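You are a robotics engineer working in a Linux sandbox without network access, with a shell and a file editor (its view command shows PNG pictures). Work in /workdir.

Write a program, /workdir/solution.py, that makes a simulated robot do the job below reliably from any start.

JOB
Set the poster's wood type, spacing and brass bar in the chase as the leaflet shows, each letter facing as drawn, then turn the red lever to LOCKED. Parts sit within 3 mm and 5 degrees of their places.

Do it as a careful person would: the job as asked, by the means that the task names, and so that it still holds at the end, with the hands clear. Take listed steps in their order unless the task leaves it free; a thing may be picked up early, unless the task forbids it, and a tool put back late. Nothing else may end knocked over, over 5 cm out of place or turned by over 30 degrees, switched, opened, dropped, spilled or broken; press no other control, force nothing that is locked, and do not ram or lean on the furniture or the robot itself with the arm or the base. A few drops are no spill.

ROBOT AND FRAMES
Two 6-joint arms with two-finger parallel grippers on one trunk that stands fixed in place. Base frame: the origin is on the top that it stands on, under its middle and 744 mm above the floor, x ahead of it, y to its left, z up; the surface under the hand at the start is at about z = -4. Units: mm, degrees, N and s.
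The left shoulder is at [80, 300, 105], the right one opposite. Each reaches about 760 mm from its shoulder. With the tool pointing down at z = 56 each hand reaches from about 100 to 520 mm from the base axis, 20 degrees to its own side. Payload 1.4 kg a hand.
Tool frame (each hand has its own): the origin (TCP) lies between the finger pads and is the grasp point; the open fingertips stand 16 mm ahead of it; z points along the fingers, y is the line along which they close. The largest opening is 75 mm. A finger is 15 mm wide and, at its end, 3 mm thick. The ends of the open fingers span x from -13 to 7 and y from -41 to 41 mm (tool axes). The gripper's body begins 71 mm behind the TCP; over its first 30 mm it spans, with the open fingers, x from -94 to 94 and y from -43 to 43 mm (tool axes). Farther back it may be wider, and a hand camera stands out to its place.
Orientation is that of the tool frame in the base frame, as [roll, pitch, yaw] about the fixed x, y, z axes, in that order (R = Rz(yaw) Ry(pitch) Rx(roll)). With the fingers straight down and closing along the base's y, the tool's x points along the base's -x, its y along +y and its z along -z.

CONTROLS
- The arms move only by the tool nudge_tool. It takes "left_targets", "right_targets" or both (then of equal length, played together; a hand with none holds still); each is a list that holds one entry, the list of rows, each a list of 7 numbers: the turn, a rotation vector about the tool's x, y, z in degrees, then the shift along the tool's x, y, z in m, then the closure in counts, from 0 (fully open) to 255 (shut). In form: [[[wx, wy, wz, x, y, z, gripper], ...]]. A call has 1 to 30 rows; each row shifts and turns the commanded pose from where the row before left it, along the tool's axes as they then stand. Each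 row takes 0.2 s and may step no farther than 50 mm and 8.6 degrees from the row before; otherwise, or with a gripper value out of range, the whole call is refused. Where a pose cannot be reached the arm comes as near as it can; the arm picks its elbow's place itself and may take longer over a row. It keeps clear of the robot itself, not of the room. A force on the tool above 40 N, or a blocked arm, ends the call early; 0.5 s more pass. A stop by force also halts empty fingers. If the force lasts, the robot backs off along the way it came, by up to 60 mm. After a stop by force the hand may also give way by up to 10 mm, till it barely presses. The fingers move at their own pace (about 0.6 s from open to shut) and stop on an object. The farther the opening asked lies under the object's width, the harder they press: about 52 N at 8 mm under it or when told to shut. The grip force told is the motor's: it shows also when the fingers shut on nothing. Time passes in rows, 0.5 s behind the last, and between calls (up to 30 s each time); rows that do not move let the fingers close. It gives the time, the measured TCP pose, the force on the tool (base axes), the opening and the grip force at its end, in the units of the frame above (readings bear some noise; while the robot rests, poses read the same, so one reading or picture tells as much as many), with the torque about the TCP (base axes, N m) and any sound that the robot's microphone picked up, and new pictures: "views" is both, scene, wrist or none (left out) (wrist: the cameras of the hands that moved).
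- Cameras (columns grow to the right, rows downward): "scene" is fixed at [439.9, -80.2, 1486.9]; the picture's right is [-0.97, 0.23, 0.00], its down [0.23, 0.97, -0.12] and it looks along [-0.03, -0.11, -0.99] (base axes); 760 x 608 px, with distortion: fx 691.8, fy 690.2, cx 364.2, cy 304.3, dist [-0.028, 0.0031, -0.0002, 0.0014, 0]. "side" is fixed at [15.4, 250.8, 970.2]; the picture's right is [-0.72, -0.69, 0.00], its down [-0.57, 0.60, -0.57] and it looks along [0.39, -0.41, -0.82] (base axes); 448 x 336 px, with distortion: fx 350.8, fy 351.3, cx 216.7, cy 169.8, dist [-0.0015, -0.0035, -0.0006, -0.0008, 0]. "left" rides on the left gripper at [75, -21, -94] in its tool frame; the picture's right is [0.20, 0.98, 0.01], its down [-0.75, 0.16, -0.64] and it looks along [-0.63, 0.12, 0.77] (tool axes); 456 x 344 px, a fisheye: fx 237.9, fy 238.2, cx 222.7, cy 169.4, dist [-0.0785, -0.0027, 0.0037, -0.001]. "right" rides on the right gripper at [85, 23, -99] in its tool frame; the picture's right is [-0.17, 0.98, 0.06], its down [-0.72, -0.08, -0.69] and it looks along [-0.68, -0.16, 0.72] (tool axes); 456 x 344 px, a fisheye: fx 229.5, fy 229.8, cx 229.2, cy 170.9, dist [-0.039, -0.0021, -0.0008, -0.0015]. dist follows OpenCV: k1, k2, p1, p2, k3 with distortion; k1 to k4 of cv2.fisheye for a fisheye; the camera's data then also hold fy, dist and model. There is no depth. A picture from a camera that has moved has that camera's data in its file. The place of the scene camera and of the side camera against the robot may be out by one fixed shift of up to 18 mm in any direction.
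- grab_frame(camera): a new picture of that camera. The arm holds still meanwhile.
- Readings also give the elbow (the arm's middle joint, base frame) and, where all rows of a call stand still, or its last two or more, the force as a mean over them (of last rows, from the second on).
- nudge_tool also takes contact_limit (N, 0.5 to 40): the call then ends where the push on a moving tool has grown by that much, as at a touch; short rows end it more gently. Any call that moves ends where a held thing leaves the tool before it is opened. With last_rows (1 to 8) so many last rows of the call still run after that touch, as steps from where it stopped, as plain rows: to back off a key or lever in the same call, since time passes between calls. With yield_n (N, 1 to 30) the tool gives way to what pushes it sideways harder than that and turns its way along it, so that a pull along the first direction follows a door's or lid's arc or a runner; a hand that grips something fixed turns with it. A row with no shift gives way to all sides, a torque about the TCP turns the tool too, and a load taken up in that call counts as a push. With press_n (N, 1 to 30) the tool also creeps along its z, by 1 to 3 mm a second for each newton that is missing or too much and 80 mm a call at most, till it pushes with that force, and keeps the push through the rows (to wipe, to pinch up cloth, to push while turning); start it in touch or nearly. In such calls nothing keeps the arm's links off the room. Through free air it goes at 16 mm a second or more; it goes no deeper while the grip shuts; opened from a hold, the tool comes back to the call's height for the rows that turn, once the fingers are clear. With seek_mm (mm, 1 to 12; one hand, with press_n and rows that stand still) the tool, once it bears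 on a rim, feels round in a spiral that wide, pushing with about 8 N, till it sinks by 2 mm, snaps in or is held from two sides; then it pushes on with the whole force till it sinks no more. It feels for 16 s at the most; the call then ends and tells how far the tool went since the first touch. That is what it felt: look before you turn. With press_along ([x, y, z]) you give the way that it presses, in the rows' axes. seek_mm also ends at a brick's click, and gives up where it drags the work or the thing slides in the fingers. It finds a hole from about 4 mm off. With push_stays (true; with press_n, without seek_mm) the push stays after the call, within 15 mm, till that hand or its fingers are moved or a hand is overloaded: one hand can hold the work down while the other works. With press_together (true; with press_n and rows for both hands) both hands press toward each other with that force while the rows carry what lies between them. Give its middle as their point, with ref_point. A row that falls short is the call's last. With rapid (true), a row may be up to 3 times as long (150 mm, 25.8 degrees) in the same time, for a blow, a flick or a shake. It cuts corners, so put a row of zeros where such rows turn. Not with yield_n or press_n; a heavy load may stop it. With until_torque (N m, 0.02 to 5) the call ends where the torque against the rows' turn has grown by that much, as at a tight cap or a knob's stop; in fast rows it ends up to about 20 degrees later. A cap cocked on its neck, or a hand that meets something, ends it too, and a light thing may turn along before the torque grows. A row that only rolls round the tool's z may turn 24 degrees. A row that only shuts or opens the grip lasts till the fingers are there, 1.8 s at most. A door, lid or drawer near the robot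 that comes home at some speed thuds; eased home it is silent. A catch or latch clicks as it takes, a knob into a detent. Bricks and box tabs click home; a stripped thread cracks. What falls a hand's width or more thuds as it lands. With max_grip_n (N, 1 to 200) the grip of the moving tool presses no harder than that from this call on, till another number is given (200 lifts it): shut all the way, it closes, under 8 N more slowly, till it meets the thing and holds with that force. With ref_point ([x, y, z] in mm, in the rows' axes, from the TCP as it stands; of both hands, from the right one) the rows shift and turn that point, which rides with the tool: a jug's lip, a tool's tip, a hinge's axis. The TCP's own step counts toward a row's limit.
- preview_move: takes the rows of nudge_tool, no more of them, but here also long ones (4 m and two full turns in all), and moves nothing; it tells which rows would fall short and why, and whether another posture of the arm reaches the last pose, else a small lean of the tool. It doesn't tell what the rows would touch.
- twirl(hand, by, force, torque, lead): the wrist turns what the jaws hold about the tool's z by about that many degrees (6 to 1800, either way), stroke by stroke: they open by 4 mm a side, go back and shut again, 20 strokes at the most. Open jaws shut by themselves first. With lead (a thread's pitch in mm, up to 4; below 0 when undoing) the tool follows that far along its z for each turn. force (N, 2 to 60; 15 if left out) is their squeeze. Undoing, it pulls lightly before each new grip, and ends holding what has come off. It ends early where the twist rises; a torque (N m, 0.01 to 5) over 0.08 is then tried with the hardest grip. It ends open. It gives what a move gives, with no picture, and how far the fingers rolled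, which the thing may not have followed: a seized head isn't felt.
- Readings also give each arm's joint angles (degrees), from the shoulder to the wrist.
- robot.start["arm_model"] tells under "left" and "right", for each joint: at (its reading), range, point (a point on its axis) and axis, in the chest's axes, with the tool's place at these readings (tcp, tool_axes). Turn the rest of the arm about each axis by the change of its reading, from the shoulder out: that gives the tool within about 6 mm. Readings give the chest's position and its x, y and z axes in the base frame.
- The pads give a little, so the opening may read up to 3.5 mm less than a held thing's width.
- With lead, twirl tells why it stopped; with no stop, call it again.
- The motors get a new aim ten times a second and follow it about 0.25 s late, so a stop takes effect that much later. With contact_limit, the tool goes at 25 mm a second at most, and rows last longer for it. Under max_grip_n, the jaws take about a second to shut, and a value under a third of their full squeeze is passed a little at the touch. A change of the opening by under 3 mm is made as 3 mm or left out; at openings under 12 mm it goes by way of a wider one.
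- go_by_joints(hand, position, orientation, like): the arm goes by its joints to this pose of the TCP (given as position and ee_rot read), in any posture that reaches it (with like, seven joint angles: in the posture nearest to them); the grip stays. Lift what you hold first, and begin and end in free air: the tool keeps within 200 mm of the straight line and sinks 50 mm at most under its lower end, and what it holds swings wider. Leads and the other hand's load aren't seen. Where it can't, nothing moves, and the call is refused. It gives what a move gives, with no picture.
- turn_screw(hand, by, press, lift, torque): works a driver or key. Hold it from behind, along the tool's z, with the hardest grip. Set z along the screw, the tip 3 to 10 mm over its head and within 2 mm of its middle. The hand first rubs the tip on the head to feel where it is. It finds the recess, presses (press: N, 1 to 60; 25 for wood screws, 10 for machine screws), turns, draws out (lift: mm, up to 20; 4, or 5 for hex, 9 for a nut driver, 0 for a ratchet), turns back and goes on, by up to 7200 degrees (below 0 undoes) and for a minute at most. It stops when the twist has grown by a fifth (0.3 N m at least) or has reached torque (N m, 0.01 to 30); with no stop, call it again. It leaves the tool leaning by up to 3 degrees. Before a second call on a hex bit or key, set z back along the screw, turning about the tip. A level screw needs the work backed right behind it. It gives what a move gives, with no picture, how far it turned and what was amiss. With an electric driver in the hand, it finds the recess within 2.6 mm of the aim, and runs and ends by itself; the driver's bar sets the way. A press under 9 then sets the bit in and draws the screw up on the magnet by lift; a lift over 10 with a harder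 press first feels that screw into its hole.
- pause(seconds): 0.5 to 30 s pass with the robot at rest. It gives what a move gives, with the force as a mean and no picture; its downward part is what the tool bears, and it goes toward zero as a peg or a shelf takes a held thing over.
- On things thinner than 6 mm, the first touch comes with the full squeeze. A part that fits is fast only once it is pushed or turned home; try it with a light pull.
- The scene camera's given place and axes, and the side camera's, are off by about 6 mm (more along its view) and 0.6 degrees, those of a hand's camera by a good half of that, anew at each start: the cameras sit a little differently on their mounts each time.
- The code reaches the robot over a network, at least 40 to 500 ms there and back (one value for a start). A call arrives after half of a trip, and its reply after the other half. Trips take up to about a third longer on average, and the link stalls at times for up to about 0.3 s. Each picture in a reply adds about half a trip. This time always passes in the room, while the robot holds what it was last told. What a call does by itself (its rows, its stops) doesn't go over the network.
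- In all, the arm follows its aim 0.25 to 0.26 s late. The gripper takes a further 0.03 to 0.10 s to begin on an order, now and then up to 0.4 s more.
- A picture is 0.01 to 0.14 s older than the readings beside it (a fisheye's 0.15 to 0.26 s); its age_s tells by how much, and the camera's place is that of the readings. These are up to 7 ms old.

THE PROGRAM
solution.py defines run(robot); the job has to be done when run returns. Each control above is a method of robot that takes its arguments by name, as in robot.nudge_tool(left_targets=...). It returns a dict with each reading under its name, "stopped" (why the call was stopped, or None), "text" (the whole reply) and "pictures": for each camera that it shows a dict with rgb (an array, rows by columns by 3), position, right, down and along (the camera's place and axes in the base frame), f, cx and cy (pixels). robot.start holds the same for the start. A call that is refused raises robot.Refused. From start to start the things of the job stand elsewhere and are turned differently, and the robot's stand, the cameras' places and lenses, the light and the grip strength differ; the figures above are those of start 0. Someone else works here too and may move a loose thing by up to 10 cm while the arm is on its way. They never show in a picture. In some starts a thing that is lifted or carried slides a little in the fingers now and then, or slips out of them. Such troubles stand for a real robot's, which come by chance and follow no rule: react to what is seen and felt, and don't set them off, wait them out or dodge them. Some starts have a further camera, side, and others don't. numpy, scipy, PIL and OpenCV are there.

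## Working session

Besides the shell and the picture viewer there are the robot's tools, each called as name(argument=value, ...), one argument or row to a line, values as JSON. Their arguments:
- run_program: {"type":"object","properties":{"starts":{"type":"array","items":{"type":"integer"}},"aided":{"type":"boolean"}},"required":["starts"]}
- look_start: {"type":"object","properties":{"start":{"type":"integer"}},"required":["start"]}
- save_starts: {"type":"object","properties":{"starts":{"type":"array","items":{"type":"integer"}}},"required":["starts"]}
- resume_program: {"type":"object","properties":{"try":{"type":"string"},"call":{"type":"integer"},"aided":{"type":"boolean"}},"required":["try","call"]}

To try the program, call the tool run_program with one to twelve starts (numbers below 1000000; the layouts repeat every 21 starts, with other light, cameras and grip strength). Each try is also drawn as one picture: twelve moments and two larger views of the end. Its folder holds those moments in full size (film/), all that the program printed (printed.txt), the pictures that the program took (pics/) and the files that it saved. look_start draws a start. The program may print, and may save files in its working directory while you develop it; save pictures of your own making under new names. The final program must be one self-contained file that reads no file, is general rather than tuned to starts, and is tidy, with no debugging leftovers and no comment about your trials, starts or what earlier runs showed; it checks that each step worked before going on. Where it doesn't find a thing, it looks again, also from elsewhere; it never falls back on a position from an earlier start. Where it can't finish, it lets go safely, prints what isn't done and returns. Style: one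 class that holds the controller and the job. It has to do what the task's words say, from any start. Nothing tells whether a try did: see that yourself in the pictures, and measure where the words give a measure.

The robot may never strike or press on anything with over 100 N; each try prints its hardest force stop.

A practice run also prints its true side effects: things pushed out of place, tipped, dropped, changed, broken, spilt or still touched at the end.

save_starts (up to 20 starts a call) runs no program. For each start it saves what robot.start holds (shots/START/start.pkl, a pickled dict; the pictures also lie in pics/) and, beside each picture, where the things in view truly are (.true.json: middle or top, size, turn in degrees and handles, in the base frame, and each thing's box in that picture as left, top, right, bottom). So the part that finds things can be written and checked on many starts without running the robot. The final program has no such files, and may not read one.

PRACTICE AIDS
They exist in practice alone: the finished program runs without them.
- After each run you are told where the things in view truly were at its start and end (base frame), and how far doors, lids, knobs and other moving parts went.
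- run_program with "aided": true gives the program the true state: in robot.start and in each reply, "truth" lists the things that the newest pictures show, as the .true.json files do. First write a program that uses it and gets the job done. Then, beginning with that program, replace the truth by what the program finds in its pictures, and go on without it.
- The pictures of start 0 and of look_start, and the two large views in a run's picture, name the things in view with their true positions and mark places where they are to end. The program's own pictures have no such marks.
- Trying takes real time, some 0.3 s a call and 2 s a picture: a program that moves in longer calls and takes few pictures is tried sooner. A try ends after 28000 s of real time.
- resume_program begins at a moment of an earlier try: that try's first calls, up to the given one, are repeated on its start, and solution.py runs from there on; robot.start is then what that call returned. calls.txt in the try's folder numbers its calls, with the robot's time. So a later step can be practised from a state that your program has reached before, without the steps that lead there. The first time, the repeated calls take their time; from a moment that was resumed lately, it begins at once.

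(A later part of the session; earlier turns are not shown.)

```bash
cd /workdir && cat src/p5_class.py
```

```text
class Typesetter:
    """Drives both arms and does the job. Poses are in the chase's frame: origin in the middle of its bed, x to
    its far wall, z up. A step that goes wrong raises RuntimeError and is tried again from what is then seen."""

    def __init__(self, robot):
        self.robot = robot
        self.reading = robot.start
        self.scale = 1.0
        self.scene = None
        self.table = np.zeros((0, 2), np.float32)
        self.cards = []
        self.loose = []
        self.lines = []
        self.slots = []
        self.lever = OPEN
        self.locked = False
        self.random = np.random.default_rng(0)
        self.arms = [self.new_arm(hand) for hand in ('left', 'right')]

    # ---------------------------------------------------------------- arms

    def new_arm(self, hand):
        picture = self.reading['pictures'][hand]
        camera = axes_frame([picture[k] for k in ('right', 'down', 'along')], picture['position'])
        arm = Record(hand=hand, chain=make_chain(self.reading, hand), opening=WIDEST, load=None, parked=False,
                     errors=np.zeros(15), base=np.eye(4), fix=np.eye(4), sense=0.0, q=None, sightings=[], mounts=[])
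        self.read(arm)
        self.forget_aim(arm)
        arm.given_mount = arm.mount = inv(arm.aim) @ camera
        return arm

    def read(self, arm):
        R = Rotation.from_euler('xyz', self.reading[arm.hand + '_ee_rot'], degrees=True).as_matrix()
        joints = np.radians(self.reading[arm.hand + '_joint angles'])[JOINTS]
        q = inverse(arm.chain, frame(R, self.reading[arm.hand + '_position']), joints)
        q = joints if q is None else q
        if arm.q is not None:
            arm.sense = np.clip(arm.sense + (q[0] - arm.q[0]) / PLAY, -1, 1)
        arm.q, arm.width = q, self.reading[arm.hand + '_gripper_width']

    @staticmethod
    def forget_aim(arm):
        arm.aim, arm.goal = forward(arm.chain, arm.q), arm.q
        arm.lead = arm.strain = np.zeros(6)

    @staticmethod
    def corrections(arm, errors, sense):
        """Where the arm truly stands, and what to add to its joint readings."""
        foot = shift(*arm.chain.point[0])
        return arm.base @ foot @ twist(errors[:6]) @ inv(foot), np.r_[sense * (errors[6] - PLAY), errors[7:12]]

    def posture(self, arm, q):
        """The true pose of the tool and the joints' places at these readings."""
        stand, offsets = self.corrections(arm, arm.errors, arm.sense)
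        tool, joints, _ = links(arm.chain, q + offsets)
        return arm.fix @ stand @ tool, apply(arm.fix @ stand, joints)

    def tool(self, arm):
        return self.posture(arm, arm.q)[0]

    def solve(self, arm, tool, seed=None, margin=4 * DEG):
        """The readings at which the tool truly has that pose, or None."""
        stand, offsets = self.corrections(arm, arm.errors, arm.sense)
        q = inverse(arm.chain, inv(arm.fix @ stand) @ tool, seed)
        if q is None:
            return None
        q, (low, high) = q - offsets, arm.chain.range.T
        return q if (q > low + margin).all() and (q < high - margin).all() else None

    @staticmethod
    def rows(arm, poses, opening):
        closure = int(np.clip(round(255 * (1 - opening / WIDEST)), 0, 255))
        steps = [between(a, b) for a, b in zip([arm.aim] + poses, poses)]
        return {arm.hand + '_targets': [[(step[3:] / DEG).tolist() + (step[:3] / 1000).tolist() + [closure]
                                         for step in steps]]}

    def send(self, arm, poses, views='none'):
        while poses:
            batch, poses = poses[:30], poses[30:]
            self.reading = self.robot.nudge_tool(**self.rows(arm, batch, arm.opening), views='none' if poses else views)
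            arm.aim = batch[-1]
            self.read(arm)
            if self.reading['stopped'] or 'out of reach' in self.reading['text']:
                self.forget_aim(arm)
                raise RuntimeError(self.reading['stopped'] or f'the {arm.hand} arm fell short')

    def straining(self, arm, q, point, force, torque=(0, 0, 0)):
        """How far the soft joints must be strained for a point of the tool to push with that force."""
        tool, points, axes = links(arm.chain, q)
        R = arm.base[:3, :3].T
        return (np.cross(axes, apply(tool, point) - points) @ R @ force + axes @ R @ torque) / STIFFNESS

    def follow(self, arm, path, touching=False):
        """Sends the arm through joint positions, aiming ahead by what friction and the load take. In free air,
        part of the miss is put down to a drift of the robot's commanded pose."""
        poses = []
        for q in path:
            arm.lead, arm.goal = np.clip(arm.lead + 10 * (q - arm.goal), -SLACK, SLACK), q
            if arm.load and arm.load.kind == 'bar':
                q = q + self.straining(arm, q, arm.load.seat[:3, 3], (0, 0, BAR_WEIGHT * self.scale ** 3))
            last, pose = (poses or [arm.aim])[-1], forward(arm.chain, in_range(arm.chain, q + arm.lead))
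            step = between(last, pose)
            n = int(max(norm(step[:3]) / 45, norm(step[3:]) / (8.3 * DEG))) + 1
            poses += [last @ twist(step * k / n) for k in range(1, n)] + [pose]
        self.send(arm, poses)
        if not touching:
            miss = between(forward(arm.chain, in_range(arm.chain, arm.goal)), forward(arm.chain, arm.q))
            if norm(miss[:3]) > 30 or norm(miss[3:]) > 7 * DEG:
                raise RuntimeError(f'the {arm.hand} arm is held up')
            arm.aim, arm.goal = arm.aim @ twist(miss / max(3.5, 0.7 * norm(miss[:3]))), arm.q

    def grip(self, arm, opening):
        arm.opening = opening
        self.send(arm, [arm.aim] * 3)

    def relax(self, arm):
        """Takes the push off whatever the hand bears on."""
        arm.goal, arm.lead, arm.strain = arm.q, np.zeros(6), np.zeros(6)
        self.follow(arm, [arm.q], touching=True)

    def line(self, arm, tool, pace=8, force=None, torque=(0, 0, 0)):
        """Moves the tool straight to a pose, by pace mm a row. With a force, it is to push that hard there."""
        path = [arm.goal - arm.strain]
        start = self.posture(arm, path[0])[0]
        way = between(start, tool)
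        n = int(max(norm(way[:3]), 120 * norm(way[3:])) / pace) + 1
        for k in range(1, n + 1):
            path.append(self.solve(arm, start @ twist(way * k / n), path[-1], margin=-8 * DEG))
            if path[-1] is None:
                raise RuntimeError(f'a pose is out of the {arm.hand} arm\'s reach')
        strain = np.zeros(6) if force is None else self.straining(arm, path[-1], PAD, force, torque)
        strains, arm.strain = np.linspace(arm.strain, strain, len(path)), strain
        self.follow(arm, (path + strains)[1:], touching=force is not None)

    def settle(self, arm, tool, within=1.5):
        """Moves the tool to a pose in free air, and again if it has come to rest too far off."""
        for leniency in (1, 1.15, 1.3, 1.6, 1 + 4 / within):
            self.line(arm, tool)
            miss = between(tool @ shift(*PAD), self.tool(arm) @ shift(*PAD))
            if max(norm(miss[:3] * (1, 1, 0.7)), norm(miss[3:]) / (0.7 * DEG)) < within * leniency:
                return
        raise RuntimeError(f'something is in the {arm.hand} hand\'s way')

    # ----------------------------------------------------------- clearance

    def box(self, part):
        return part.pose, HALF[part.kind] * self.scale

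    def parts(self, but=None):
        return [part for part in self.loose + [slot.part for slot in self.slots] if part and part is not but]

    def walls(self):
        boxes = []
        for side, normal in enumerate(NORMALS):
            away, length = np.roll(INNER, side)
            middle = (normal * (away + WALL / 2) + (0, 0, WALL_TOP / 2 - 1)) * self.scale
            half = np.array([WALL / 2, length + WALL, WALL_TOP / 2 + 1]) * self.scale
            boxes.append((shift(*middle) @ turn(z=side * 90 * DEG), half))
        return boxes

    def lever_pose(self, angle):
        return shift(*PIVOT * self.scale) @ turn(z=angle)

    def lever_boxes(self):
        boxes = [(shift(21.2, 0, LEVER_TOP / 2), (14.3, LEVER_WIDTH / 2, LEVER_TOP / 2))]
        boxes += [(shift(-1.8, 3.2, CAM_TOP / 2) @ turn(z=k * 30 * DEG), (12.8, 3.4, CAM_TOP / 2)) for k in range(6)]
        return [(self.lever_pose(self.lever) @ rescaled(pose, self.scale), np.multiply(half, self.scale))
                for pose, half in boxes]

    def stands(self):
        """The robot's own fixed pieces: the low ones and the tall ones."""
        feet = [apply(self.corrections(arm, arm.errors, 0)[0], arm.chain.point[0])[:2] for arm in self.arms]
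        heading = turn(z=wrap(np.arctan2(*(feet[0] - feet[1])[::-1]) - np.pi / 2, np.pi))
        *feet, middle = [shift(*foot, -BED * self.scale) @ heading for foot in feet + [np.mean(feet, 0)]]
        middle = middle @ shift(-self.arms[0].chain.point[0, 0])
        low = [(foot @ shift(z=3), np.array([37, 101, 3])) for foot in feet]
        tall = [(middle @ turn(y=-MAST_LEAN) @ shift(z=450), np.array([24, 24, 450]))]
        for spoke in (turn(z=k * 45 * DEG) for k in range(4)):
            low.append((middle @ spoke @ shift(z=10), np.array([53, 22, 10])))
            tall += [(pose @ spoke @ shift(z=55), np.array([36, 15, 55])) for pose in feet + [middle]]
        return low, tall

    def low_things(self, but=None):
        return self.walls() + self.lever_boxes() + self.stands()[0] + [self.box(part) for part in self.parts(but)]

    def tall_things(self):
        return self.stands()[1] + [(pose @ shift(70), half + (70, 0, 0)) for pose, half in self.cards]

    def room(self, arm, q, things, opening=WIDEST):
        """How far the arm with its load stays from tall things and from itself, and how low it comes."""
        tool, joints = self.posture(arm, q)
        camera, wrist = arm.mount[:3, 3], np.array(WRIST) + (0, 0, 30)
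        hand = [(finger_points(opening)[:, 1::2].reshape(-1, 3), 0), (np.linspace(camera, wrist, 6), 8), ([camera], 18),
                (list(itertools.product((-78, -44, -10), (-29, 0, 29), (-86,))), 17), ([wrist + (0, 0, 20)], 35)]
        if arm.load:
            hand.append((dense(box_corners((arm.load.seat, HALF[arm.load.kind] * self.scale)), 5), 0))
        balls = [(apply(tool, points), radius) for points, radius in hand]
        in_hand = sum(len(points) for points, _ in balls)
        balls += [(np.linspace(joints[2], joints[3], 6), 40), (joints[4:], 40)]
        points = np.vstack([points for points, _ in balls])
        radii = np.concatenate([[radius] * len(points) for points, radius in balls])
        upper_arm, heights = np.linspace(joints[1], joints[2], 12), points[:, 2] - radii
        gaps = [box_distance(points, box) - radii for box in things]
        gaps += [norm(points[:in_hand, None] - upper_arm, axis=-1).min(1) - radii[:in_hand] - 38, heights[radii > 0] - 12]
        return min(gap.min() for gap in gaps), heights.min()

    @staticmethod
    def from_foot(arm, points):
        return apply(inv(arm.base), points) - arm.chain.point[0]

    def reaches(self, arm, tool, opening, margin=4):
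        """Whether the tool can come down to that pose from above. Near its own body the robot has the last word."""
        ahead, aside, _ = self.from_foot(arm, tool[:3, 3])
        if np.hypot(ahead, aside) > 650:
            return False
        stops, things = [None], self.tall_things()
        for pose in (shift(z=HOVER) @ tool, tool):
            stops.append(self.solve(arm, pose, stops[-1]))
            if stops[-1] is None or stops[-1][2] < STRETCHED or self.room(arm, stops[-1], things, opening)[0] < margin:
                return False
        if ahead > BODY_ZONE:
            return True
        self.make_way(arm)
        stops += [self.solve(arm, shift(-4, y, -4) @ tool, stops[-1], margin=0) for y in (-4, 4)]
        return all(q is not None for q in stops[1:]) and bool(self.route(arm, stops[1], opening, 20, stops[2:]))

    def arc(self, arm, stops):
        """A path through joint positions on which the tool rides a little higher than at the stops."""
        path = []
        for a, b in zip(stops, stops[1:]):
            start, end = (forward(arm.chain, q)[:3, 3] for q in (a, b))
            n = int(max(norm(b - a) / (7 * DEG), norm(end - start) / 30)) + 1
            for t in np.arange(1, n) / n:
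                q = a + (b - a) * t
                tool, points, axes = links(arm.chain, q)
                rise = np.cross(axes, tool[:3, 3] - points)[:, 2] * (0, 1, 1, 0, 0, 0)
                height = start[2] + (end[2] - start[2]) * t + min(12, 6 * n * min(t, 1 - t))
                path.append(q + rise * max(height - tool[2, 3], 0) / (rise @ rise))
            path.append(b)
        return path

    def clear_paths(self, arm, goal, opening, margin):
        """Paths to the goal that touch nothing: direct, or by way of folded postures."""
        things = self.tall_things()
        ends = np.min([self.room(arm, q, things, opening) for q in (arm.q, goal)], 0)
        need = np.minimum(ends - (1, 3), (margin, HOVER - 8))
        swing = np.array([1, 0, 0, 0, 0, 1])
        here, there = FOLDED + swing * arm.q, FOLDED + swing * goal
        detours = ([here + (there - here) * t + self.random.uniform(-1, 1, 6) * (0.5, 0.3, 0.3, 0.15, 0.3, 1)
                    for t in np.sort(self.random.uniform(size=1 + k % 2))] for k in range(80))
        for vias in itertools.chain([[], [there], [here], [here, there]], detours):
            path = self.arc(arm, [arm.q, *(in_range(arm.chain, via, 0.1) for via in vias), goal])
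            if all((self.room(arm, q, things, opening) >= need).all() for q in path[::-1]):
                yield path

    def route(self, arm, goal, opening, margin, beyond=()):
        """A clear path that the robot accepts too, along with what is to come beyond it; or None."""
        for path in itertools.islice(self.clear_paths(arm, goal, opening, margin), 8):
            rows = path[::-(len(path) // 25 + 1)][::-1]
            poses = [forward(arm.chain, q) for q in rows + list(beyond)]
            short = re.search(r'fall short\D*(\d+)', self.robot.preview_move(**self.rows(arm, poses, opening))['text'])
            if not short:
                return path
            if int(short.group(1)) >= len(rows):
                break
        return None

    def go(self, arm, goal, margin=20):
        path = self.route(arm, goal, max(arm.opening, arm.load.width if arm.load else 0), margin)
        if not path:
            raise RuntimeError(f'no clear way for the {arm.hand} arm')
        arm.strain = np.zeros(6)
        self.follow(arm, path)

    def make_way(self, arm):
        for other in self.arms:
            if other is not arm and not other.parked:
                self.rise(other)
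                self.park(other)

    def travel(self, arm, tool, margin=20):
        """Takes the tool over the table to a pose, with the other arm out of the way."""
        self.make_way(arm)
        self.rise(arm)
        arm.fix, arm.parked = np.eye(4), False
        goal = self.solve(arm, tool, margin=DEG)
        if goal is None:
            raise RuntimeError(f'a pose is out of the {arm.hand} arm\'s reach')
        self.go(arm, goal, margin)

    def park(self, arm, swing=120):
        """Swings the folded arm outward, off the table."""
        goal = FOLDED - (swing * DEG, 0, 0, 0, 0, 0)
        if self.scene is None:
            self.follow(arm, self.arc(arm, [arm.q, np.r_[arm.q[0], goal[1:]], goal]))
        else:
            self.go(arm, goal)
        arm.parked = True

    # ------------------------------------------------------------- looking

    def look(self, arm):
        """A picture from the hand's camera with the hand itself, the robot's stands and the cards masked."""
        self.send(arm, [arm.aim] * 2, views='wrist')
        camera = self.tool(arm) @ turn(*arm.errors[12:]) @ arm.mount
        view = make_view(self.reading['pictures'][arm.hand], camera, self.scale, 3)
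        hand = np.zeros(view.gray.shape, np.uint8)
        for finger in finger_points(arm.width):
            uv = project(view.lens, apply(inv(arm.mount), finger))
            cv2.fillConvexPoly(hand, cv2.convexHull(uv[:64].round().astype(np.int32)), 1)
            cv2.fillConvexPoly(hand, cv2.convexHull(uv[56:].round().astype(np.int32)), 1)
        body = (self.tool(arm) @ shift(-40, 0, -110), np.array([58, 70, 48]))
        view.hidden |= grow(hand, 2 if arm.mounts else 12)
        low, tall = self.stands()
        view = screened(view, [body] + self.cards + tall)
        spots = on_plane(view, np.indices(hand.shape).T[..., ::-1].transpose(1, 0, 2), 0)
        level(view, ~view.hidden & (norm(spots - camera[:3, 3], axis=-1) < 450))
        return view

    def sight_chase(self, arm, view):
        """Corrects the arm's pose by the chase's frame in the picture; tells whether that worked."""
        held = [(self.tool(arm) @ arm.load.seat, HALF[arm.load.kind] * self.scale + 3)] if arm.load else []
        clear = screened(view, [self.box(part) for part in self.parts()] + held)
        if len(arm.sightings) < 3:
            fit = fit_edges(clear, find_chase(clear, 90, 15), chase_edges, [20] * 3 + [0.08] * 3, (20, 12, 8, 4, 3, 2))
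        else:
            fit = fit_edges(clear, rescaled(view.pose, 1 / self.scale), chase_edges, [3] * 3 + [0.01] * 3, (10, 5, 3, 2))
        if fit.hits < 60 or fit.share < 0.6:
            return False
        spread = np.linalg.inv(fit.info + 1e-6 * np.eye(6)) + np.diag(np.square([0.4] * 3 + [0.12 * DEG] * 3))
        arm.sightings.append((arm.q, arm.sense, fit.pose, np.linalg.cholesky(np.linalg.inv(spread)).T))
        camera = rescaled(fit.pose, self.scale)
        arm.fix, view.pose = camera @ inv(view.pose) @ arm.fix, camera
        return True

    def calibrate(self, arm, scale_doubt):
        """Fits the arm's stand, joint errors and camera, and the work's scale, to its sightings of the chase."""
        sigma = np.r_[20, 20, 15, np.array([0.7, 0.7, 3, 0.1, 1.5, 1.5, 2.5, 2.5, 2.5, 0.3, 0.3, 0.3]) * DEG, scale_doubt]

        def misses(x):
            errors, scale = x[:-1] * sigma[:-1], self.scale + x[-1] * sigma[-1]
            rows = [x]
            for q, sense, seen, weight in arm.sightings:
                stand, offsets = self.corrections(arm, errors, sense)
                camera = stand @ forward(arm.chain, q + offsets) @ turn(*errors[12:]) @ arm.mount
                miss = weight @ between(seen, rescaled(camera, 1 / scale))
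                rows.append(miss / (1 + miss @ miss / 16) ** 0.25)
            return np.concatenate(rows)

        x = least_squares(misses, np.r_[arm.errors, 0] / sigma, method='lm', ftol=1e-5).x * sigma
        arm.errors, arm.fix = x[:-1], np.eye(4)
        self.scale += x[-1]

    def viewpoints(self, arm, count):
        """Safe poses, as unlike as can be, from which the hand's camera sees much of the chase."""
        things, lens, found = self.tall_things(), self.robot.start['pictures'][arm.hand], []
        outline = chase_edges(np.array([0, 0, 200]))[0] * self.scale
        for _ in range(20000):
            q = self.random.uniform((-60, -15, 20, 40, 65, -100), (90, 75, 120, 84, 115, 100)) * DEG
            tool = self.posture(arm, q)[0]
            camera = tool @ arm.mount
            if tool[2, 2] > -0.8 or not 140 < camera[2, 3] < 250 or norm(camera[:2, 3]) > 260:
                continue
            uv = project(lens, apply(inv(camera), outline)) - (lens['cx'], lens['cy'])
            sight = np.mean((norm(uv, axis=1) < 200) & (uv[:, 1] > -150) & (uv[:, 1] < 25))
            if sight > 0.5 and (np.array(self.room(arm, q, things)) > (45, 70)).all():
                found.append((sight - norm(camera[:3, 3]) / 600, q))
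        if not found:
            raise RuntimeError(f'the {arm.hand} hand cannot see the chase')
        pool = np.array([q for _, q in sorted(found, key=lambda f: -f[0])[:max(30, len(found) // 2)]])
        chosen = [pool[0]]
        while len(chosen) < count:
            apart = norm((pool[:, None] - chosen) * (2, 1, 1, 1, 1, 0.5), axis=-1).min(1)
            chosen.append(pool[apart.argmax()])
        return [self.posture(arm, q)[0] for q in chosen]

    def learn_arm(self, arm, scale_doubt):
        """Finds where the hand's camera sits against the fingers, and the arm against the chase."""
        for tool in self.viewpoints(arm, 12):
            if len(arm.sightings) == 7:
                break
            try:
                self.travel(arm, tool, margin=40)
            except RuntimeError:
                continue
            view = self.look(arm)
            whole = Record(**{**vars(view), 'hidden': np.zeros_like(view.hidden)})
            fit = fit_edges(whole, arm.given_mount, finger_edges, [3] * 3 + [0.006] * 3, (14, 10, 7, 5, 3, 2, 2))
            if fit.share > 0.6:
                arm.mounts.append(between(arm.given_mount, fit.pose))
                arm.mount = arm.given_mount @ twist(np.median(arm.mounts, 0))
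            if self.sight_chase(arm, view):
                self.calibrate(arm, scale_doubt if len(arm.sightings) > 3 else 1e-5)
        if len(arm.sightings) < 3:
            raise RuntimeError(f'the {arm.hand} hand\'s camera does not find the chase')

    def overhead(self, pose):
        view = make_view(self.robot.grab_frame(camera='scene')['pictures']['scene'], pose, self.scale, 0.5)
        level(view, box_outline(view, (np.eye(4), np.array([200, 400, 1])))[0])
        return view

    def find_workplace(self):
        """Finds the chase and the cards from above, with the arms swung out of the picture."""
        picture = self.robot.start['pictures']['scene']
        camera = axes_frame([picture[k] for k in ('right', 'down', 'along')], picture['position'])
        for swing in (120, 90, 140):
            for arm in self.arms:
                self.park(arm, swing)
            view = self.overhead(shift(-330) @ camera)
            fit = fit_edges(view, find_chase(view, 500, 45), chase_edges, (20, 20, 40, 0.005, 0.005, 0.05), (6, 4, 3, 2, 2))
            if fit.share > 0.65:
                break
        else:
            raise RuntimeError('the chase is not in sight')
        self.scene, self.scale = fit.pose, camera[2, 3] / fit.pose[2, 3]
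        view.pose = rescaled(self.scene, self.scale)
        self.cards = find_cards(view)
        for arm in self.arms:
            arm.base = view.pose @ inv(camera)
        self.arms.sort(key=lambda arm: norm(self.posture(arm, arm.q)[1][0]))
        for arm, scale_doubt in zip(self.arms, (0.02, 0.002)):
            self.learn_arm(arm, scale_doubt)

    def take_in(self, view, near=None):
        """Brings the list of loose parts up to date with a picture, all of it or round one part."""
        spots = on_plane(view, np.indices(view.gray.shape).T[..., ::-1].transpose(1, 0, 2), 8)
        region = (self.on_table(spots) > 15) & (norm(spots - view.pose[:3, 3], axis=-1) < 2 * view.pose[2, 3])
        if near:
            region &= box_distance(spots, self.box(near)) < 25
        inside = (np.abs(spots[..., :2]) < INNER * self.scale).all(-1)
        known = self.walls() + self.lever_boxes() + [self.box(slot.part) for slot in self.slots if slot.part]
        view, kept = screened(view, [(pose, half + 2) for pose, half in known + self.stands()[0]]), []
        for part in self.loose:
            shape = box_outline(view, self.box(part))[0]
            if part is near or not (shape & region).any() or self.shown(view, part) < 0.8:
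                kept.append(part)
            elif part.sure or view.close:
                fit = self.refit(view, part)
                if plausible(fit) and norm(fit.pose[:2, 3] - part.pose[:2, 3]) < 7:
                    part.pose = self.grounded(fit.pose, part) if near else part.pose
                    kept.append(part)
        for area, floor in ((region & ~inside, -BED * self.scale), (region & inside, 0)):
            for fit in find_parts(screened(view, [(p.pose, self.box(p)[1] + 2) for p in kept]), area, floor):
                if clearance(fit.pose[:3, 3], known + [self.box(part) for part in kept]) > 3:
                    part = Record(kind=fit.kind, pose=fit.pose, rivals=fit.rivals, sure=False, failed=[])
                    part.pose[2, 3] = floor + HALF[part.kind][2] * self.scale
                    kept.append(part)
        self.loose = kept

    def shown(self, view, part):
        """The share of a part's top that the picture shows."""
        uv = pixels(view, dense(box_corners((part.pose, self.box(part)[1] * (0.8, 0.8, 1)))[4:], 6))
        return 1 - sample(view.hidden.astype(np.float32), uv[None], 1).mean()

    def refit(self, view, part):
        own = screened(view, self.walls() + [self.box(other) for other in self.parts(part)], self.box(part))
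        return fit_part(own, part.kind, part.pose, (6, 6, view.doubt, 0.01, 0.01, 0.1), (3, 2, 1.5, 1, 0.7, 0.7, 0.7))

    @staticmethod
    def grounded(pose, part):
        """A fitted pose, level and at the height that the part is known to have."""
        return shift(*pose[:2, 3], part.pose[2, 3]) @ turn(z=yaw_of(pose))

    def on_table(self, points):
        """How far points lie within the table's outline."""
        side = np.roll(self.table, -1, 0) - self.table
        inward = np.c_[-side[:, 1], side[:, 0]] / norm(side, axis=1)[:, None]
        return (points[..., :2] @ inward.T - (self.table * inward).sum(1)).min(-1)

    def survey(self, swing=120):
        """Looks over the whole table from above."""
        robot = []
        for arm in sorted(self.arms, key=lambda arm: arm.parked):
            self.park(arm, swing)
            tool, joints = self.posture(arm, arm.q)
            robot += [(shift(*point), np.full(3, 36)) for point in dense(np.vstack([joints[1:], tool[:3, 3]]), 5)[:-4]]
        view = self.overhead(rescaled(self.scene, self.scale))
        if not len(self.table):
            self.cards = find_cards(view)
        view = screened(view, self.cards + robot + self.stands()[1])
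        bare = (norm(blur(view.image - 1, 1) @ TONES, axis=-1) < 0.2) & ~view.hidden
        _, labels, sizes, _ = cv2.connectedComponentsWithStats((~grow(~bare, 3)).astype(np.uint8))
        top = on_plane(view, np.argwhere(labels == 1 + sizes[1:, -1].argmax())[:, ::-1], 0)[:, :2]
        self.table = cv2.convexHull(np.vstack([self.table, top]).astype(np.float32))[:, 0]
        self.take_in(view)
```

```bash
cd /workdir && cat src/p6_job.py
```

```text
    def stance(self, spot, yaws, opening, margin=8, past=0):
        """An arm and a tool pose with the fingertips at a spot, or so far past it that the camera has it in plain
        view. The arm at work and its present turn come first, unless it would have to stretch."""
        options = []
        for arm, yaw, tilt in itertools.product(self.arms, yaws, TILTS):
            tool = shift(*spot) @ turn(z=yaw) @ shift(past) @ upright(tilt)
            swing = abs(wrap(yaw - yaw_of(self.tool(arm))))
            options.append((abs(tilt) / 10 + 2 * arm.parked + swing / 2 + self.stretch(arm, tool), arm, tool))
        for _, arm, tool in sorted(options, key=lambda option: option[0]):
            if self.reaches(arm, tool, opening, margin):
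                arm.opening = opening
                return arm, tool
        raise RuntimeError('a place is out of reach')

    def stretch(self, arm, pose):
        return max(norm(self.from_foot(arm, pose[:3, 3])[:2]) - 410, 0) / 25

    def look_at(self, spot):
        arm, tool = self.stance(at_height(spot[:2], 15), np.arange(8) * 45 * DEG, WIDEST, 15, 45)
        self.travel(arm, shift(z=HOVER) @ tool)
        return arm, self.look(arm)

    def inspect(self, arm, view, part):
        """Finds what a loose part is and how it lies against the hand, and what lies round it. Away from the
        chase, a small offset is taken for the arm's error."""
        sighted = norm(part.pose[:2, 3]) < 180 * self.scale and self.sight_chase(arm, view)
        own, family = screened(view, self.low_things(part), self.box(part)), next(f for f in FAMILIES if part.kind in f)
        fits = [self.refit(view, part)]
        if part.kind != 'wide' or not plausible(fits[0]):
            fits += identify(own, apply(part.pose, (0, 0, -self.box(part)[1][2])), 20, family)
        fit = max((fit for fit in fits if fit and fit.misfit < 0.35), key=lambda fit: fit.gain, default=None)
        if fit is None:
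            self.loose = [other for other in self.loose if other is not part]
            self.take_in(view)
            raise RuntimeError(f'the {part.kind} is not where it was')
        error = (part.pose - fit.pose)[:3, 3]
        fix = shift(z=error[2]) if sighted or norm(error[:2]) > 15 else shift(*error)
        part.kind, part.pose, part.sure = fit.kind, self.grounded(fix @ fit.pose, part), True
        arm.fix, view.pose = fix @ arm.fix, fix @ view.pose
        self.take_in(view, part)

    def search(self, kind):
        """Looks for a missing part, step by step: from above, at parts it may be taken for, over the whole table."""
        for swing in (120, 90, 140):
            yield self.survey(swing)
        kinds = [part.kind for part in self.parts()]
        spare = {kind for kind in kinds if kinds.count(kind) > sum(slot.kind == kind for slot in self.slots)}
        doubtful = [part for part in self.loose if not part.sure and part.kind in GLYPH and kind in GLYPH]
        for part in sorted(doubtful, key=lambda part: (part.kind not in spare, kind not in part.rivals)):
            with contextlib.suppress(RuntimeError):
                self.inspect(*self.look_at(part.pose[:3, 3]), part)
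            yield
        for spot in sorted(self.table_spots(130), key=norm):
            with contextlib.suppress(RuntimeError):
                self.take_in(self.look_at(spot)[1])
            yield

    def find(self, kind):
        for _ in itertools.chain([None], self.search(kind)):
            parts = [part for part in self.loose if part.kind == kind]
            if parts:
                return sorted(parts, key=lambda part: (len(part.failed), norm(part.pose[:2, 3])))
        raise RuntimeError(f'the {kind} is nowhere to be seen')

    # ------------------------------------------------------------ planning

    def lay_out(self):
        """The forme's slots. A line is built up from one wall, so that its wider end piece comes last."""
        far = INNER[0]
        for kinds in FORME:
            side = 1 if SIZE[kinds[0]][0] > SIZE[kinds[-1]][0] else -1
            edge, line = INNER[1], []
            for kind in kinds[::-side]:
                half = HALF[kind]
                pose = rescaled(shift(far - half[1], side * (edge - half[0]), half[2]) @ turn(z=-90 * DEG), self.scale)
                line.append(Record(kind=kind, pose=pose, side=side, before=line[-1] if line else None,
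                                   last=len(line) == len(kinds) - 1, part=None, home=False))
                edge -= 2 * half[0]
            far -= SIZE[kinds[0]][1]
            self.lines.append(line)
            self.slots += line

    def way_in(self, slot):
        """A part's poses on its way in: come down beside its place, moved up to its neighbour, and laid down.
        It is laid short of its slot, which leaves room for the far finger."""
        away = shift(y=-slot.side)[:3, 3]
        rest = shift(-5 if slot.kind == 'bar' else -SHORT * self.scale) @ slot.pose
        if SIZE[slot.kind][0] < 20:
            rest = shift(*11 * away) @ rest
            return shift(z=4) @ rest, shift(z=4) @ rest, rest
        if slot.kind in STRIPS:
            touch = shift(z=WALL_TOP * self.scale) @ rest @ turn(y=-slot.side * 7 * DEG)
        else:
            touch = shift(z=WALL_TOP * self.scale + 2.5 if slot.last else 3.5) @ rest
        gap = (slot.before.part.pose - slot.before.pose)[:3, 3] @ away if slot.before else 0
        return shift(*(max(gap, 0) + 5) * away) @ touch, touch, rest

    def grips(self, part, skews=(0,)):
        """Ways to hold a part, the plain ones first. The seat is the part's pose in the tool's frame."""
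        half, found = self.box(part)[1], []
        tips = (10.5, 13.5) if part.kind in GLYPH else (5.5, 8.5)
        offsets = (0, 14, -14, 22, -22, 35, -35) if part.kind in STRIPS else (0, 3, -3, 6, -6, 10, -10)
        for side, skew, tilt, offset, tip in itertools.product(range(4), skews, TILTS, offsets, tips):
            width, length = 2 * half[1 - side % 2], half[side % 2]
            span = (width + 20 * abs(np.sin(skew * DEG))) / np.cos(skew * DEG)
            if span < WIDEST - 8 and abs(offset) + max(width / 2 * abs(np.tan(skew * DEG)), 5) < length:
                tool = (turn(z=side * 90 * DEG) @ shift(offset, 0, tip * self.scale - half[2]) @ turn(z=skew * DEG)
                        @ upright(tilt))
                cost = abs(tilt / 10) ** 1.5 + 3 * abs(offset) / length + (tip - tips[0]) / 1.5 + abs(skew) / 3
                found.append(Record(seat=inv(tool), side=side, skew=skew, tilt=tilt, width=width, span=span, cost=cost))
        return sorted(found, key=lambda grip: grip.cost)

    @staticmethod
    def leeway(grip, pose, things):
        """How far each finger can stand off a part that lies among things; 0 if there is no room."""
        tool = pose @ inv(grip.seat)
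        return next((gap for gap in (8, 5, 3) if all(finger_clearance(tool, grip.span + k * gap, things) > gap / 3
                                                     for k in (2, 1))), 0)

    def ways_to_take(self, part, skews):
        """The arms and grips that can take a part from where it lies, best first."""
        things = [box for box in self.low_things(part) if box_distance(part.pose[:3, 3], box) < 160]
        grips, beyond = [], set()
        for grip in self.grips(part, skews):
            gap = self.leeway(grip, part.pose, things)
            grip.cost += (8 - gap) ** 2 / 6 + 2 * part.failed.count(grip.side)
            grip.opening = min(grip.span + 2 * gap, WIDEST)
            grips += [grip] * (gap > 0)
        for arm, grip in sorted(itertools.product(self.arms, grips), key=lambda way: way[1].cost + way[0].parked / 2):
            alike = (arm.hand, grip.side, grip.skew, grip.tilt, round(grip.seat[0, 3] / 14))
            if alike not in beyond and self.reaches(arm, part.pose @ inv(grip.seat), grip.opening):
                yield arm, grip
            else:
                beyond.add(alike)

    def admits(self, slot, arm, seat, gap=2):
        """Whether a part that is held so can be brought to its slot."""
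        if abs(seat[1, 1]) < 0.9:
            return False
        tools = [pose @ inv(seat) for pose in self.way_in(slot)]
        things = self.walls() + self.lever_boxes()
        if slot.before:
            things.append((slot.before.pose, HALF[slot.before.kind] * self.scale + (0, 30, 0)))
        opening = SIZE[slot.kind][1] * self.scale + 6
        return (all(finger_clearance(tool, opening, things) > gap for tool in tools)
                and all(self.reaches(arm, shift(z=tools[2][2, 3] - tool[2, 3]) @ tool, opening) for tool in tools[::2]))

    @staticmethod
    def seats(kind, seat):
        """The seat, and for a part that looks the same when turned round, that one too."""
        return [seat, seat @ turn(z=np.pi)][:1 + (kind in EITHER_WAY)]

    def table_spots(self, step):
        grid = np.stack(np.meshgrid(np.arange(-400, 400, step), np.arange(-700, 700, step)), -1).reshape(-1, 2)
        return grid[self.on_table(grid) > 50]

    def unhandiness(self, part, arms, spots):
        """How ill spots suit a part that these arms are to take: too near or far, cramped, far from the chase."""
        room = np.min([box_distance(spots, box) for box in self.low_things(part) + self.tall_things()], 0)
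        far = np.max([np.abs(norm(self.from_foot(arm, spots)[:, :2], axis=1) - 320) for arm in arms], 0)
        return np.maximum(far, 80) + norm(spots, axis=1) / 5 - 2 * np.minimum(room, 70)

    def free_places(self, part, arms):
        """Poses on the bare table for a part, the handiest for these arms first."""
        half, things = self.box(part)[1], self.low_things(part) + self.tall_things()
        things.append((np.eye(4), at_height(INNER * self.scale, 20)))
        spots = at_height(self.table_spots(25), half[2] - BED * self.scale)
        room = np.min([box_distance(spots, box) for box in things], 0)
        spots = spots[(room > half[1] + 18) & (self.from_foot(arms[0], spots)[:, 0] > BODY_ZONE + 10)]
        for spot in spots[np.argsort(self.unhandiness(part, arms, spots))[:25]]:
            for yaw in np.arange(12) * 30 * DEG:
                pose = shift(*spot) @ turn(z=yaw)
                outline = dense(box_corners((pose, half))[:4], 8)
                if clearance(outline, things) > 16 and self.on_table(outline).min() > 25:
                    yield pose

    def plan(self, part, slot=None):
        """An arm and a grip to take a part with, and where to lay it if that grip can't bring it to the slot."""
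        takes, sets = {}, {}
        for arm, grip in self.ways_to_take(part, (0,)):
            if takes and grip.cost > min(best.cost for _, best in takes.values()) + 4.5:
                break
            takes.setdefault((arm.hand, grip.side), (arm, grip))
            if slot and any(self.admits(slot, arm, seat) for seat in self.seats(part.kind, grip.seat)):
                return arm, grip, None
        takes = list(takes.values())
        for grip, arm in itertools.product(self.grips(part) if slot and takes else [], self.arms):
            if sets and grip.cost > min(best.cost for _, best in sets.values()) + 2:
                break
            if (arm.hand, grip.side) not in sets and self.admits(slot, arm, grip.seat):
                sets[arm.hand, grip.side] = arm, grip
        pairs = itertools.product(takes, sets.values()) if slot else zip(takes, takes)
        for (arm, grip), (setter, hold) in sorted(pairs, key=lambda pair: pair[0][1].cost + pair[1][1].cost)[:12]:
            for pose in self.free_places(part, (arm, setter)):
                visits = [(arm, inv(grip.seat))] + [(setter, turn(z=a) @ inv(hold.seat)) for a in (-0.15, 0.15)]
                if all(self.reaches(visitor, pose @ tool, WIDEST, 12) for visitor, tool in visits):
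                    return arm, grip, pose
        return None

    def plan_drag(self, part):
        """An arm, a grip that need not be square, and a handier place to which it can slide a part."""
        half, things = self.box(part)[1], self.low_things(part)
        steps = at_height(list(itertools.product(range(-60, 61, 15), repeat=2)), 0)
        steps = steps[norm(steps, axis=1) > 20]
        outline = dense(box_corners((part.pose, half * (1, 1, 0.5)))[:4], 8)
        for arm, grip in itertools.islice(self.ways_to_take(part, (0, 12, -12, 24, -24, 36, -36)), 4):
            for step in steps[np.argsort(self.unhandiness(part, [arm], part.pose[:3, 3] + steps))]:
                way, tool = np.linspace(0, step, 6)[1:], part.pose @ inv(grip.seat)
                if (clearance(outline + way[:, None], things) > min(clearance(outline, things) - 1, 8)
                        and all(finger_clearance(shift(*to) @ tool, grip.span + 10, things) > 2 for to in way)
                        and self.on_table(outline + step).min() > 10
                        and self.reaches(arm, shift(*step) @ tool, grip.opening)):
                    return arm, grip, shift(*step) @ part.pose
        return None

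    # ------------------------------------------------------------ handling

    def rise(self, arm, height=HOVER):
        """Lifts the hand straight up until the fingers and their load are at a height."""
        for _ in range(3):
            lowest = self.room(arm, arm.q, [])[1]
            if lowest < height - 7:
                self.line(arm, shift(z=height - lowest) @ self.tool(arm))

    def pick(self, arm, part, grip):
        kind, planned = part.kind, part.pose
        arm.opening = grip.opening
        self.travel(arm, shift(z=HOVER) @ planned @ inv(grip.seat))
        self.inspect(arm, self.look(arm), part)
        part.pose = min(self.seats(part.kind, part.pose), key=lambda pose: norm(between(planned, pose)[3:]))
        moved, gap = between(planned, part.pose), self.leeway(grip, part.pose, self.low_things(part))
        if part.kind != kind or norm(moved[:3]) > 10 or norm(moved[3:]) > 12 * DEG or not gap:
            raise RuntimeError(f'the {kind} does not lie as it seemed to')
        part.failed.append(grip.side)
        tool = part.pose @ inv(grip.seat)
        arm.opening = min(grip.opening, grip.span + 2 * gap)
        self.settle(arm, shift(z=18) @ tool, within=gap / 3)
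        self.settle(arm, tool)
        self.grip(arm, 0)
        if kind == 'wide' and not grip.skew and abs(arm.width + 0.7 - 2 * self.box(part)[1][grip.side % 2]) < 1.5:
            part.pose = part.pose @ turn(z=90 * DEG)
            raise RuntimeError('the wide block lies the other way round')
        if not grip.width - 3.5 < arm.width < grip.span + 2:
            raise RuntimeError(f'the fingers did not close on the {kind}')
        moved = between(inv(grip.seat), inv(part.pose) @ self.tool(arm)) * (1, 0, 1, 0, 1, 0)
        part.seat, part.width, part.failed = inv(twist(moved)) @ grip.seat, grip.width, []
        arm.load, self.loose = part, [other for other in self.loose if other is not part]

    def plain_ground(self, arm, tool):
        """A pose near this one from which the hand's camera sees the load against bare ground."""
        outline = dense(box_corners((tool @ arm.load.seat, self.box(arm.load)[1] + 5)), 3)
        way = outline - (tool @ arm.mount)[:3, 3]
        ground = np.vstack([outline + way * (z - outline[:, 2:]) / np.minimum(way[:, 2:], -1) for z in (0, 15)])
        steps = at_height(list(itertools.product(range(-135, 46, 15), range(-90, 91, 15))), 0)
        things = self.low_things() + self.cards
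        clutter = (np.min([box_distance(ground + steps[:, None], box) for box in things], 0) < 4).mean(1)
        for step in steps[np.argsort(norm(steps, axis=1) + 900 * clutter)]:
            if self.reaches(arm, shift(*step[:2], -HOVER) @ tool, arm.load.width, 12):
                return shift(*step) @ tool
        return tool

    def sight_load(self, arm, view):
        """Finds whether the part has slid in the fingers, and how far."""
        part, tool = arm.load, self.tool(arm)
        sigma = np.r_[np.abs(part.seat[:3, :3].T) @ (5, 0.5, 0.5), np.abs(part.seat[:3, :3].T) @ (0.003, 0.06, 0.003)]
        fit = fit_part(view, part.kind, tool @ part.seat, sigma, (3, 3, 2, 1.5, 1, 0.7, 0.7, 0.7))
        if fit and fit.misfit < 0.35:
            slid = between(inv(part.seat), inv(fit.pose) @ tool) * (1, 0, 1, 0, 1, 0)
            if part.kind in STRIPS or norm(slid[:3]) > 3.5 or norm(slid[3:]) > 6 * DEG:
                part.seat = inv(twist(slid)) @ part.seat

    def let_go(self, arm, rest, gap):
        """Opens the fingers from a part that is down, and lifts the hand."""
        part = arm.load
        self.relax(arm)
        part.pose = rest
        part.pose, arm.load = self.grounded(self.tool(arm) @ part.seat, part), None
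        self.loose.append(part)
        self.grip(arm, min(arm.width + 1 + 2 * gap, WIDEST))
        self.rise(arm, HOVER + 8)

    def put_down(self, arm, rest):
        part = arm.load
        self.travel(arm, shift(z=HOVER) @ rest @ inv(part.seat))
        with contextlib.suppress(RuntimeError):
            self.sight_load(arm, self.look(arm))
        self.settle(arm, shift(z=7) @ rest @ inv(part.seat), within=3)
        self.line(arm, shift(z=-7) @ rest @ inv(part.seat), pace=2, force=(0, 0, 0))
        self.let_go(arm, rest, 7)

    def insert(self, arm, slot):
        """Lays the held part in the chase, up against its neighbour."""
        part, (entry, touch, rest) = arm.load, self.way_in(slot)
        part.seat = max(self.seats(part.kind, part.seat), key=lambda seat: sum(
            self.admits(slot, arm, seat, gap) for gap in (-1, 1.5)))
        self.travel(arm, self.plain_ground(arm, shift(z=HOVER + rest[2, 3] - entry[2, 3]) @ entry @ inv(part.seat)))
        view = self.look(arm)
        self.sight_chase(arm, view)
        self.sight_load(arm, view)
        if not self.admits(slot, arm, part.seat, 0):
            raise RuntimeError(f'the {part.kind} has slid too far in the fingers')
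        hold, sideways = inv(part.seat), slot.side * (entry[1, 3] != touch[1, 3])
        self.settle(arm, shift(z=34 + rest[2, 3] - entry[2, 3]) @ entry @ hold, within=2)
        self.settle(arm, entry @ hold, within=1.2 if slot.last else 1.5)
        if sideways:
            self.line(arm, touch @ hold, pace=2, force=(0, 3 * sideways, 0))
        self.line(arm, shift(z=-4) @ rest @ hold, pace=2, force=(0, 1.5 * sideways, 0))
        if box_corners((self.tool(arm) @ part.seat, self.box(part)[1]))[:4, 2].max() > 5:
            raise RuntimeError(f'the {part.kind} does not go down')
        self.let_go(arm, rest, 4)
        slot.part = self.loose.pop()
        if sideways and slot.before:
            slot.before.part.pose[1, 3] = slot.before.pose[1, 3]
        arm.opening = WIDEST
        self.check(arm, self.look(arm), [slot])

    def check(self, arm, view, slots):
        """Sees where the parts of these slots lie."""
        self.sight_chase(arm, view)
        view.doubt = 0.5
        for slot in slots:
            fit = self.refit(view, slot.part)
            if plausible(fit):
                slot.part.pose = self.grounded(fit.pose, slot.part)

    def fill(self, slot):
        parts = self.find(slot.kind)
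        for part in parts:
            plan = self.plan(part, slot)
            if plan:
                arm, grip, place = plan
                self.pick(arm, part, grip)
                self.rise(arm)
                return self.insert(arm, slot) if place is None else self.put_down(arm, place)
        for part in parts:
            plan = self.plan_drag(part)
            if plan:
                arm, grip, place = plan
                self.pick(arm, part, grip)
                self.line(arm, shift(z=1.5) @ place @ inv(part.seat), pace=5, force=(0, 0, 0))
                return self.let_go(arm, place, 6)
        raise RuntimeError(f'the {slot.kind} cannot be taken')

    def push(self, slot, across):
        """Pushes a part toward the far wall with the shut fingertips, which feel where it comes to rest."""
        part, half, edge = slot.part, self.box(slot.part)[1], INNER[1] * self.scale - 13
        spot = np.array([part.pose[0, 3] - half[1] - 10, np.clip(part.pose[1, 3] + across, -edge, edge), 6])
        if clearance(np.linspace(spot, spot + (20, 0, 0), 5), self.lever_boxes()[1:]) < 12:
            spot[2] = CAM_TOP * self.scale + 3.5
        arm, tool = self.stance(spot, (np.pi / 2, -np.pi / 2), 0)
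        up = shift(z=22 * self.scale + 9 - spot[2])
        way = between(self.tool(arm), up @ tool)
        if norm(way[:3]) > 90 or norm(way[3:]) > 25 * DEG:
            self.travel(arm, shift(z=HOVER) @ tool)
        self.settle(arm, up @ tool, within=3.5)
        self.settle(arm, tool, within=3)
        length = slot.pose[0, 3] - half[1] - 2 - spot[0]
        self.line(arm, shift(length) @ tool, pace=4, force=(4, 0, 0))
        gone = (apply(self.tool(arm), PAD) - apply(tool, PAD))[0]
        if gone < length + 6:
            part.pose[0, 3] = slot.pose[0, 3] + min(gone - length, 0)
            gone -= 6
            self.line(arm, shift(gone) @ tool, pace=3)
        self.line(arm, shift(gone) @ up @ tool)

    def push_home(self, line):
        for slot in line:
            for across in () if slot.home else (35, -35) if slot.kind in STRIPS else (0,):
                self.push(slot, across * self.scale)
        self.check(*self.look_at(line[0].pose[:3, 3] * (1, 0, 0)), line)
        for slot in line:
            miss = between(slot.pose, slot.part.pose)
            slot.home = abs(miss[1]) < 3.5 and abs(wrap(miss[5], np.pi)) < 5 * DEG

    def sight_lever(self, view):
        angles = np.arange(90, 275) * DEG
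        spokes = np.linspace(16, 32, 9)[:, None, None] * np.c_[np.cos(angles), np.sin(angles)]
        rgb = sample(view.image, pixels(view, at_height(PIVOT + spokes, LEVER_TOP - 4) * self.scale))
        red = ((rgb[..., 0] - rgb[..., 1]) / (rgb.sum(2) + 0.1)).mean(0)
        if red.max() < 0.08:
            raise RuntimeError('the lever is not in sight')
        self.lever = np.average(angles, weights=np.maximum(red - red.max() / 2, 0))

    def turn_lever(self):
        """Grips the lever and turns it toward LOCKED, harder where it resists, until it stops."""
        self.sight_lever(self.look_at(PIVOT * self.scale)[1])
        angles, best = np.arange(self.lever, LOCKED + 20 * DEG, 10 * DEG), (1, None, None)
        for tilt, arm, side in itertools.product(TILTS, self.arms, (np.pi, 0)):
            hold = shift(26 * self.scale, 0, 10.5 * self.scale) @ turn(z=side) @ upright(tilt)
            span = len(list(itertools.takewhile(lambda a: self.reaches(arm, self.lever_pose(a) @ hold, 22), angles)))
            best = max(best, (span, arm, hold), key=lambda option: option[0])
        span, arm, hold = best
        if arm is None:
            raise RuntimeError('the lever is out of reach')
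        tool = self.lever_pose(self.lever) @ hold
        arm.opening = 22
        self.travel(arm, shift(z=HOVER) @ tool)
        self.settle(arm, shift(z=15) @ tool, within=2.5)
        self.settle(arm, tool)
        self.grip(arm, 0)
        effort = 0
        while effort <= 12 and self.lever < angles[span - 1] - 5 * DEG:
            before, goal = self.lever, min(self.lever + 15 * DEG, angles[span - 1])
            self.line(arm, self.lever_pose(goal) @ hold, force=effort * self.lever_pose(before)[:3, 1],
                      torque=(0, 0, 25 * effort))
            pad = apply(self.tool(arm) @ inv(hold), (26 * self.scale, 0, 14 * self.scale))[:2] - PIVOT * self.scale
            self.lever = np.arctan2(pad[1], pad[0]) % (2 * np.pi)
            say('LEVER', self.lever / DEG, yaw_of(self.tool(arm) @ inv(hold)) % (2 * np.pi) / DEG, norm(pad), effort)
            effort += 3 * (self.lever - before < 3 * DEG)
        self.relax(arm)
        self.grip(arm, 22)
        self.rise(arm)
        self.sight_lever(self.look_at(PIVOT * self.scale)[1])
        self.locked = self.lever > LOCKED - 8 * DEG

    # ----------------------------------------------------------------- job

    def recover(self):
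        """Gets the hands empty and up after a step that went wrong."""
        for arm in self.arms:
            if arm.parked:
                continue
            self.relax(arm)
            lost = arm.load and arm.width < arm.load.width - 6
            if lost:
                arm.load = None
            if not arm.load and arm.opening == 0 and arm.width > 3:
                self.grip(arm, min(arm.width + 10, WIDEST))
            self.rise(arm)
            if arm.load:
                hold = inv(arm.load.seat)
                place = next((pose for pose in self.free_places(arm.load, [arm]) if self.reaches(arm, pose @ hold, WIDEST)), None)
                if place is None:
                    raise RuntimeError(f'there is no place to lay the {arm.load.kind}')
                self.put_down(arm, place)
            if lost:
                self.survey()

    def next_step(self):
        for line in self.lines:
            for slot in line:
                if not slot.part:
                    return self.fill(slot)
            if not all(slot.home for slot in line):
                return self.push_home(line)
        return self.turn_lever()

    def progress(self):
        return sum(bool(slot.part) + slot.home for slot in self.slots)

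    def work(self):
        best, tries, trouble = 0, 0, None
        while not self.locked:
            try:
                if trouble:
                    self.recover()
                trouble = None
                self.next_step()
            except (RuntimeError, self.robot.Refused) as error:
                trouble = error
                say('TROUBLE', error)
            best, tries = (self.progress(), 0) if self.progress() > best else (best, tries + 1)
            if tries > 5:
                raise RuntimeError(trouble or 'a step does not succeed')

    def run(self):
        try:
            self.find_workplace()
            self.lay_out()
            self.survey()
            self.work()
        except (RuntimeError, self.robot.Refused) as error:
            undone = [slot.kind for slot in self.slots if not slot.home]
            print(f'Stopped: {error}. Not set: {", ".join(undone)}. The lever is not locked.')
        for arm in self.arms:
            with contextlib.suppress(RuntimeError, self.robot.Refused):
                self.recover()
                self.park(arm)
```

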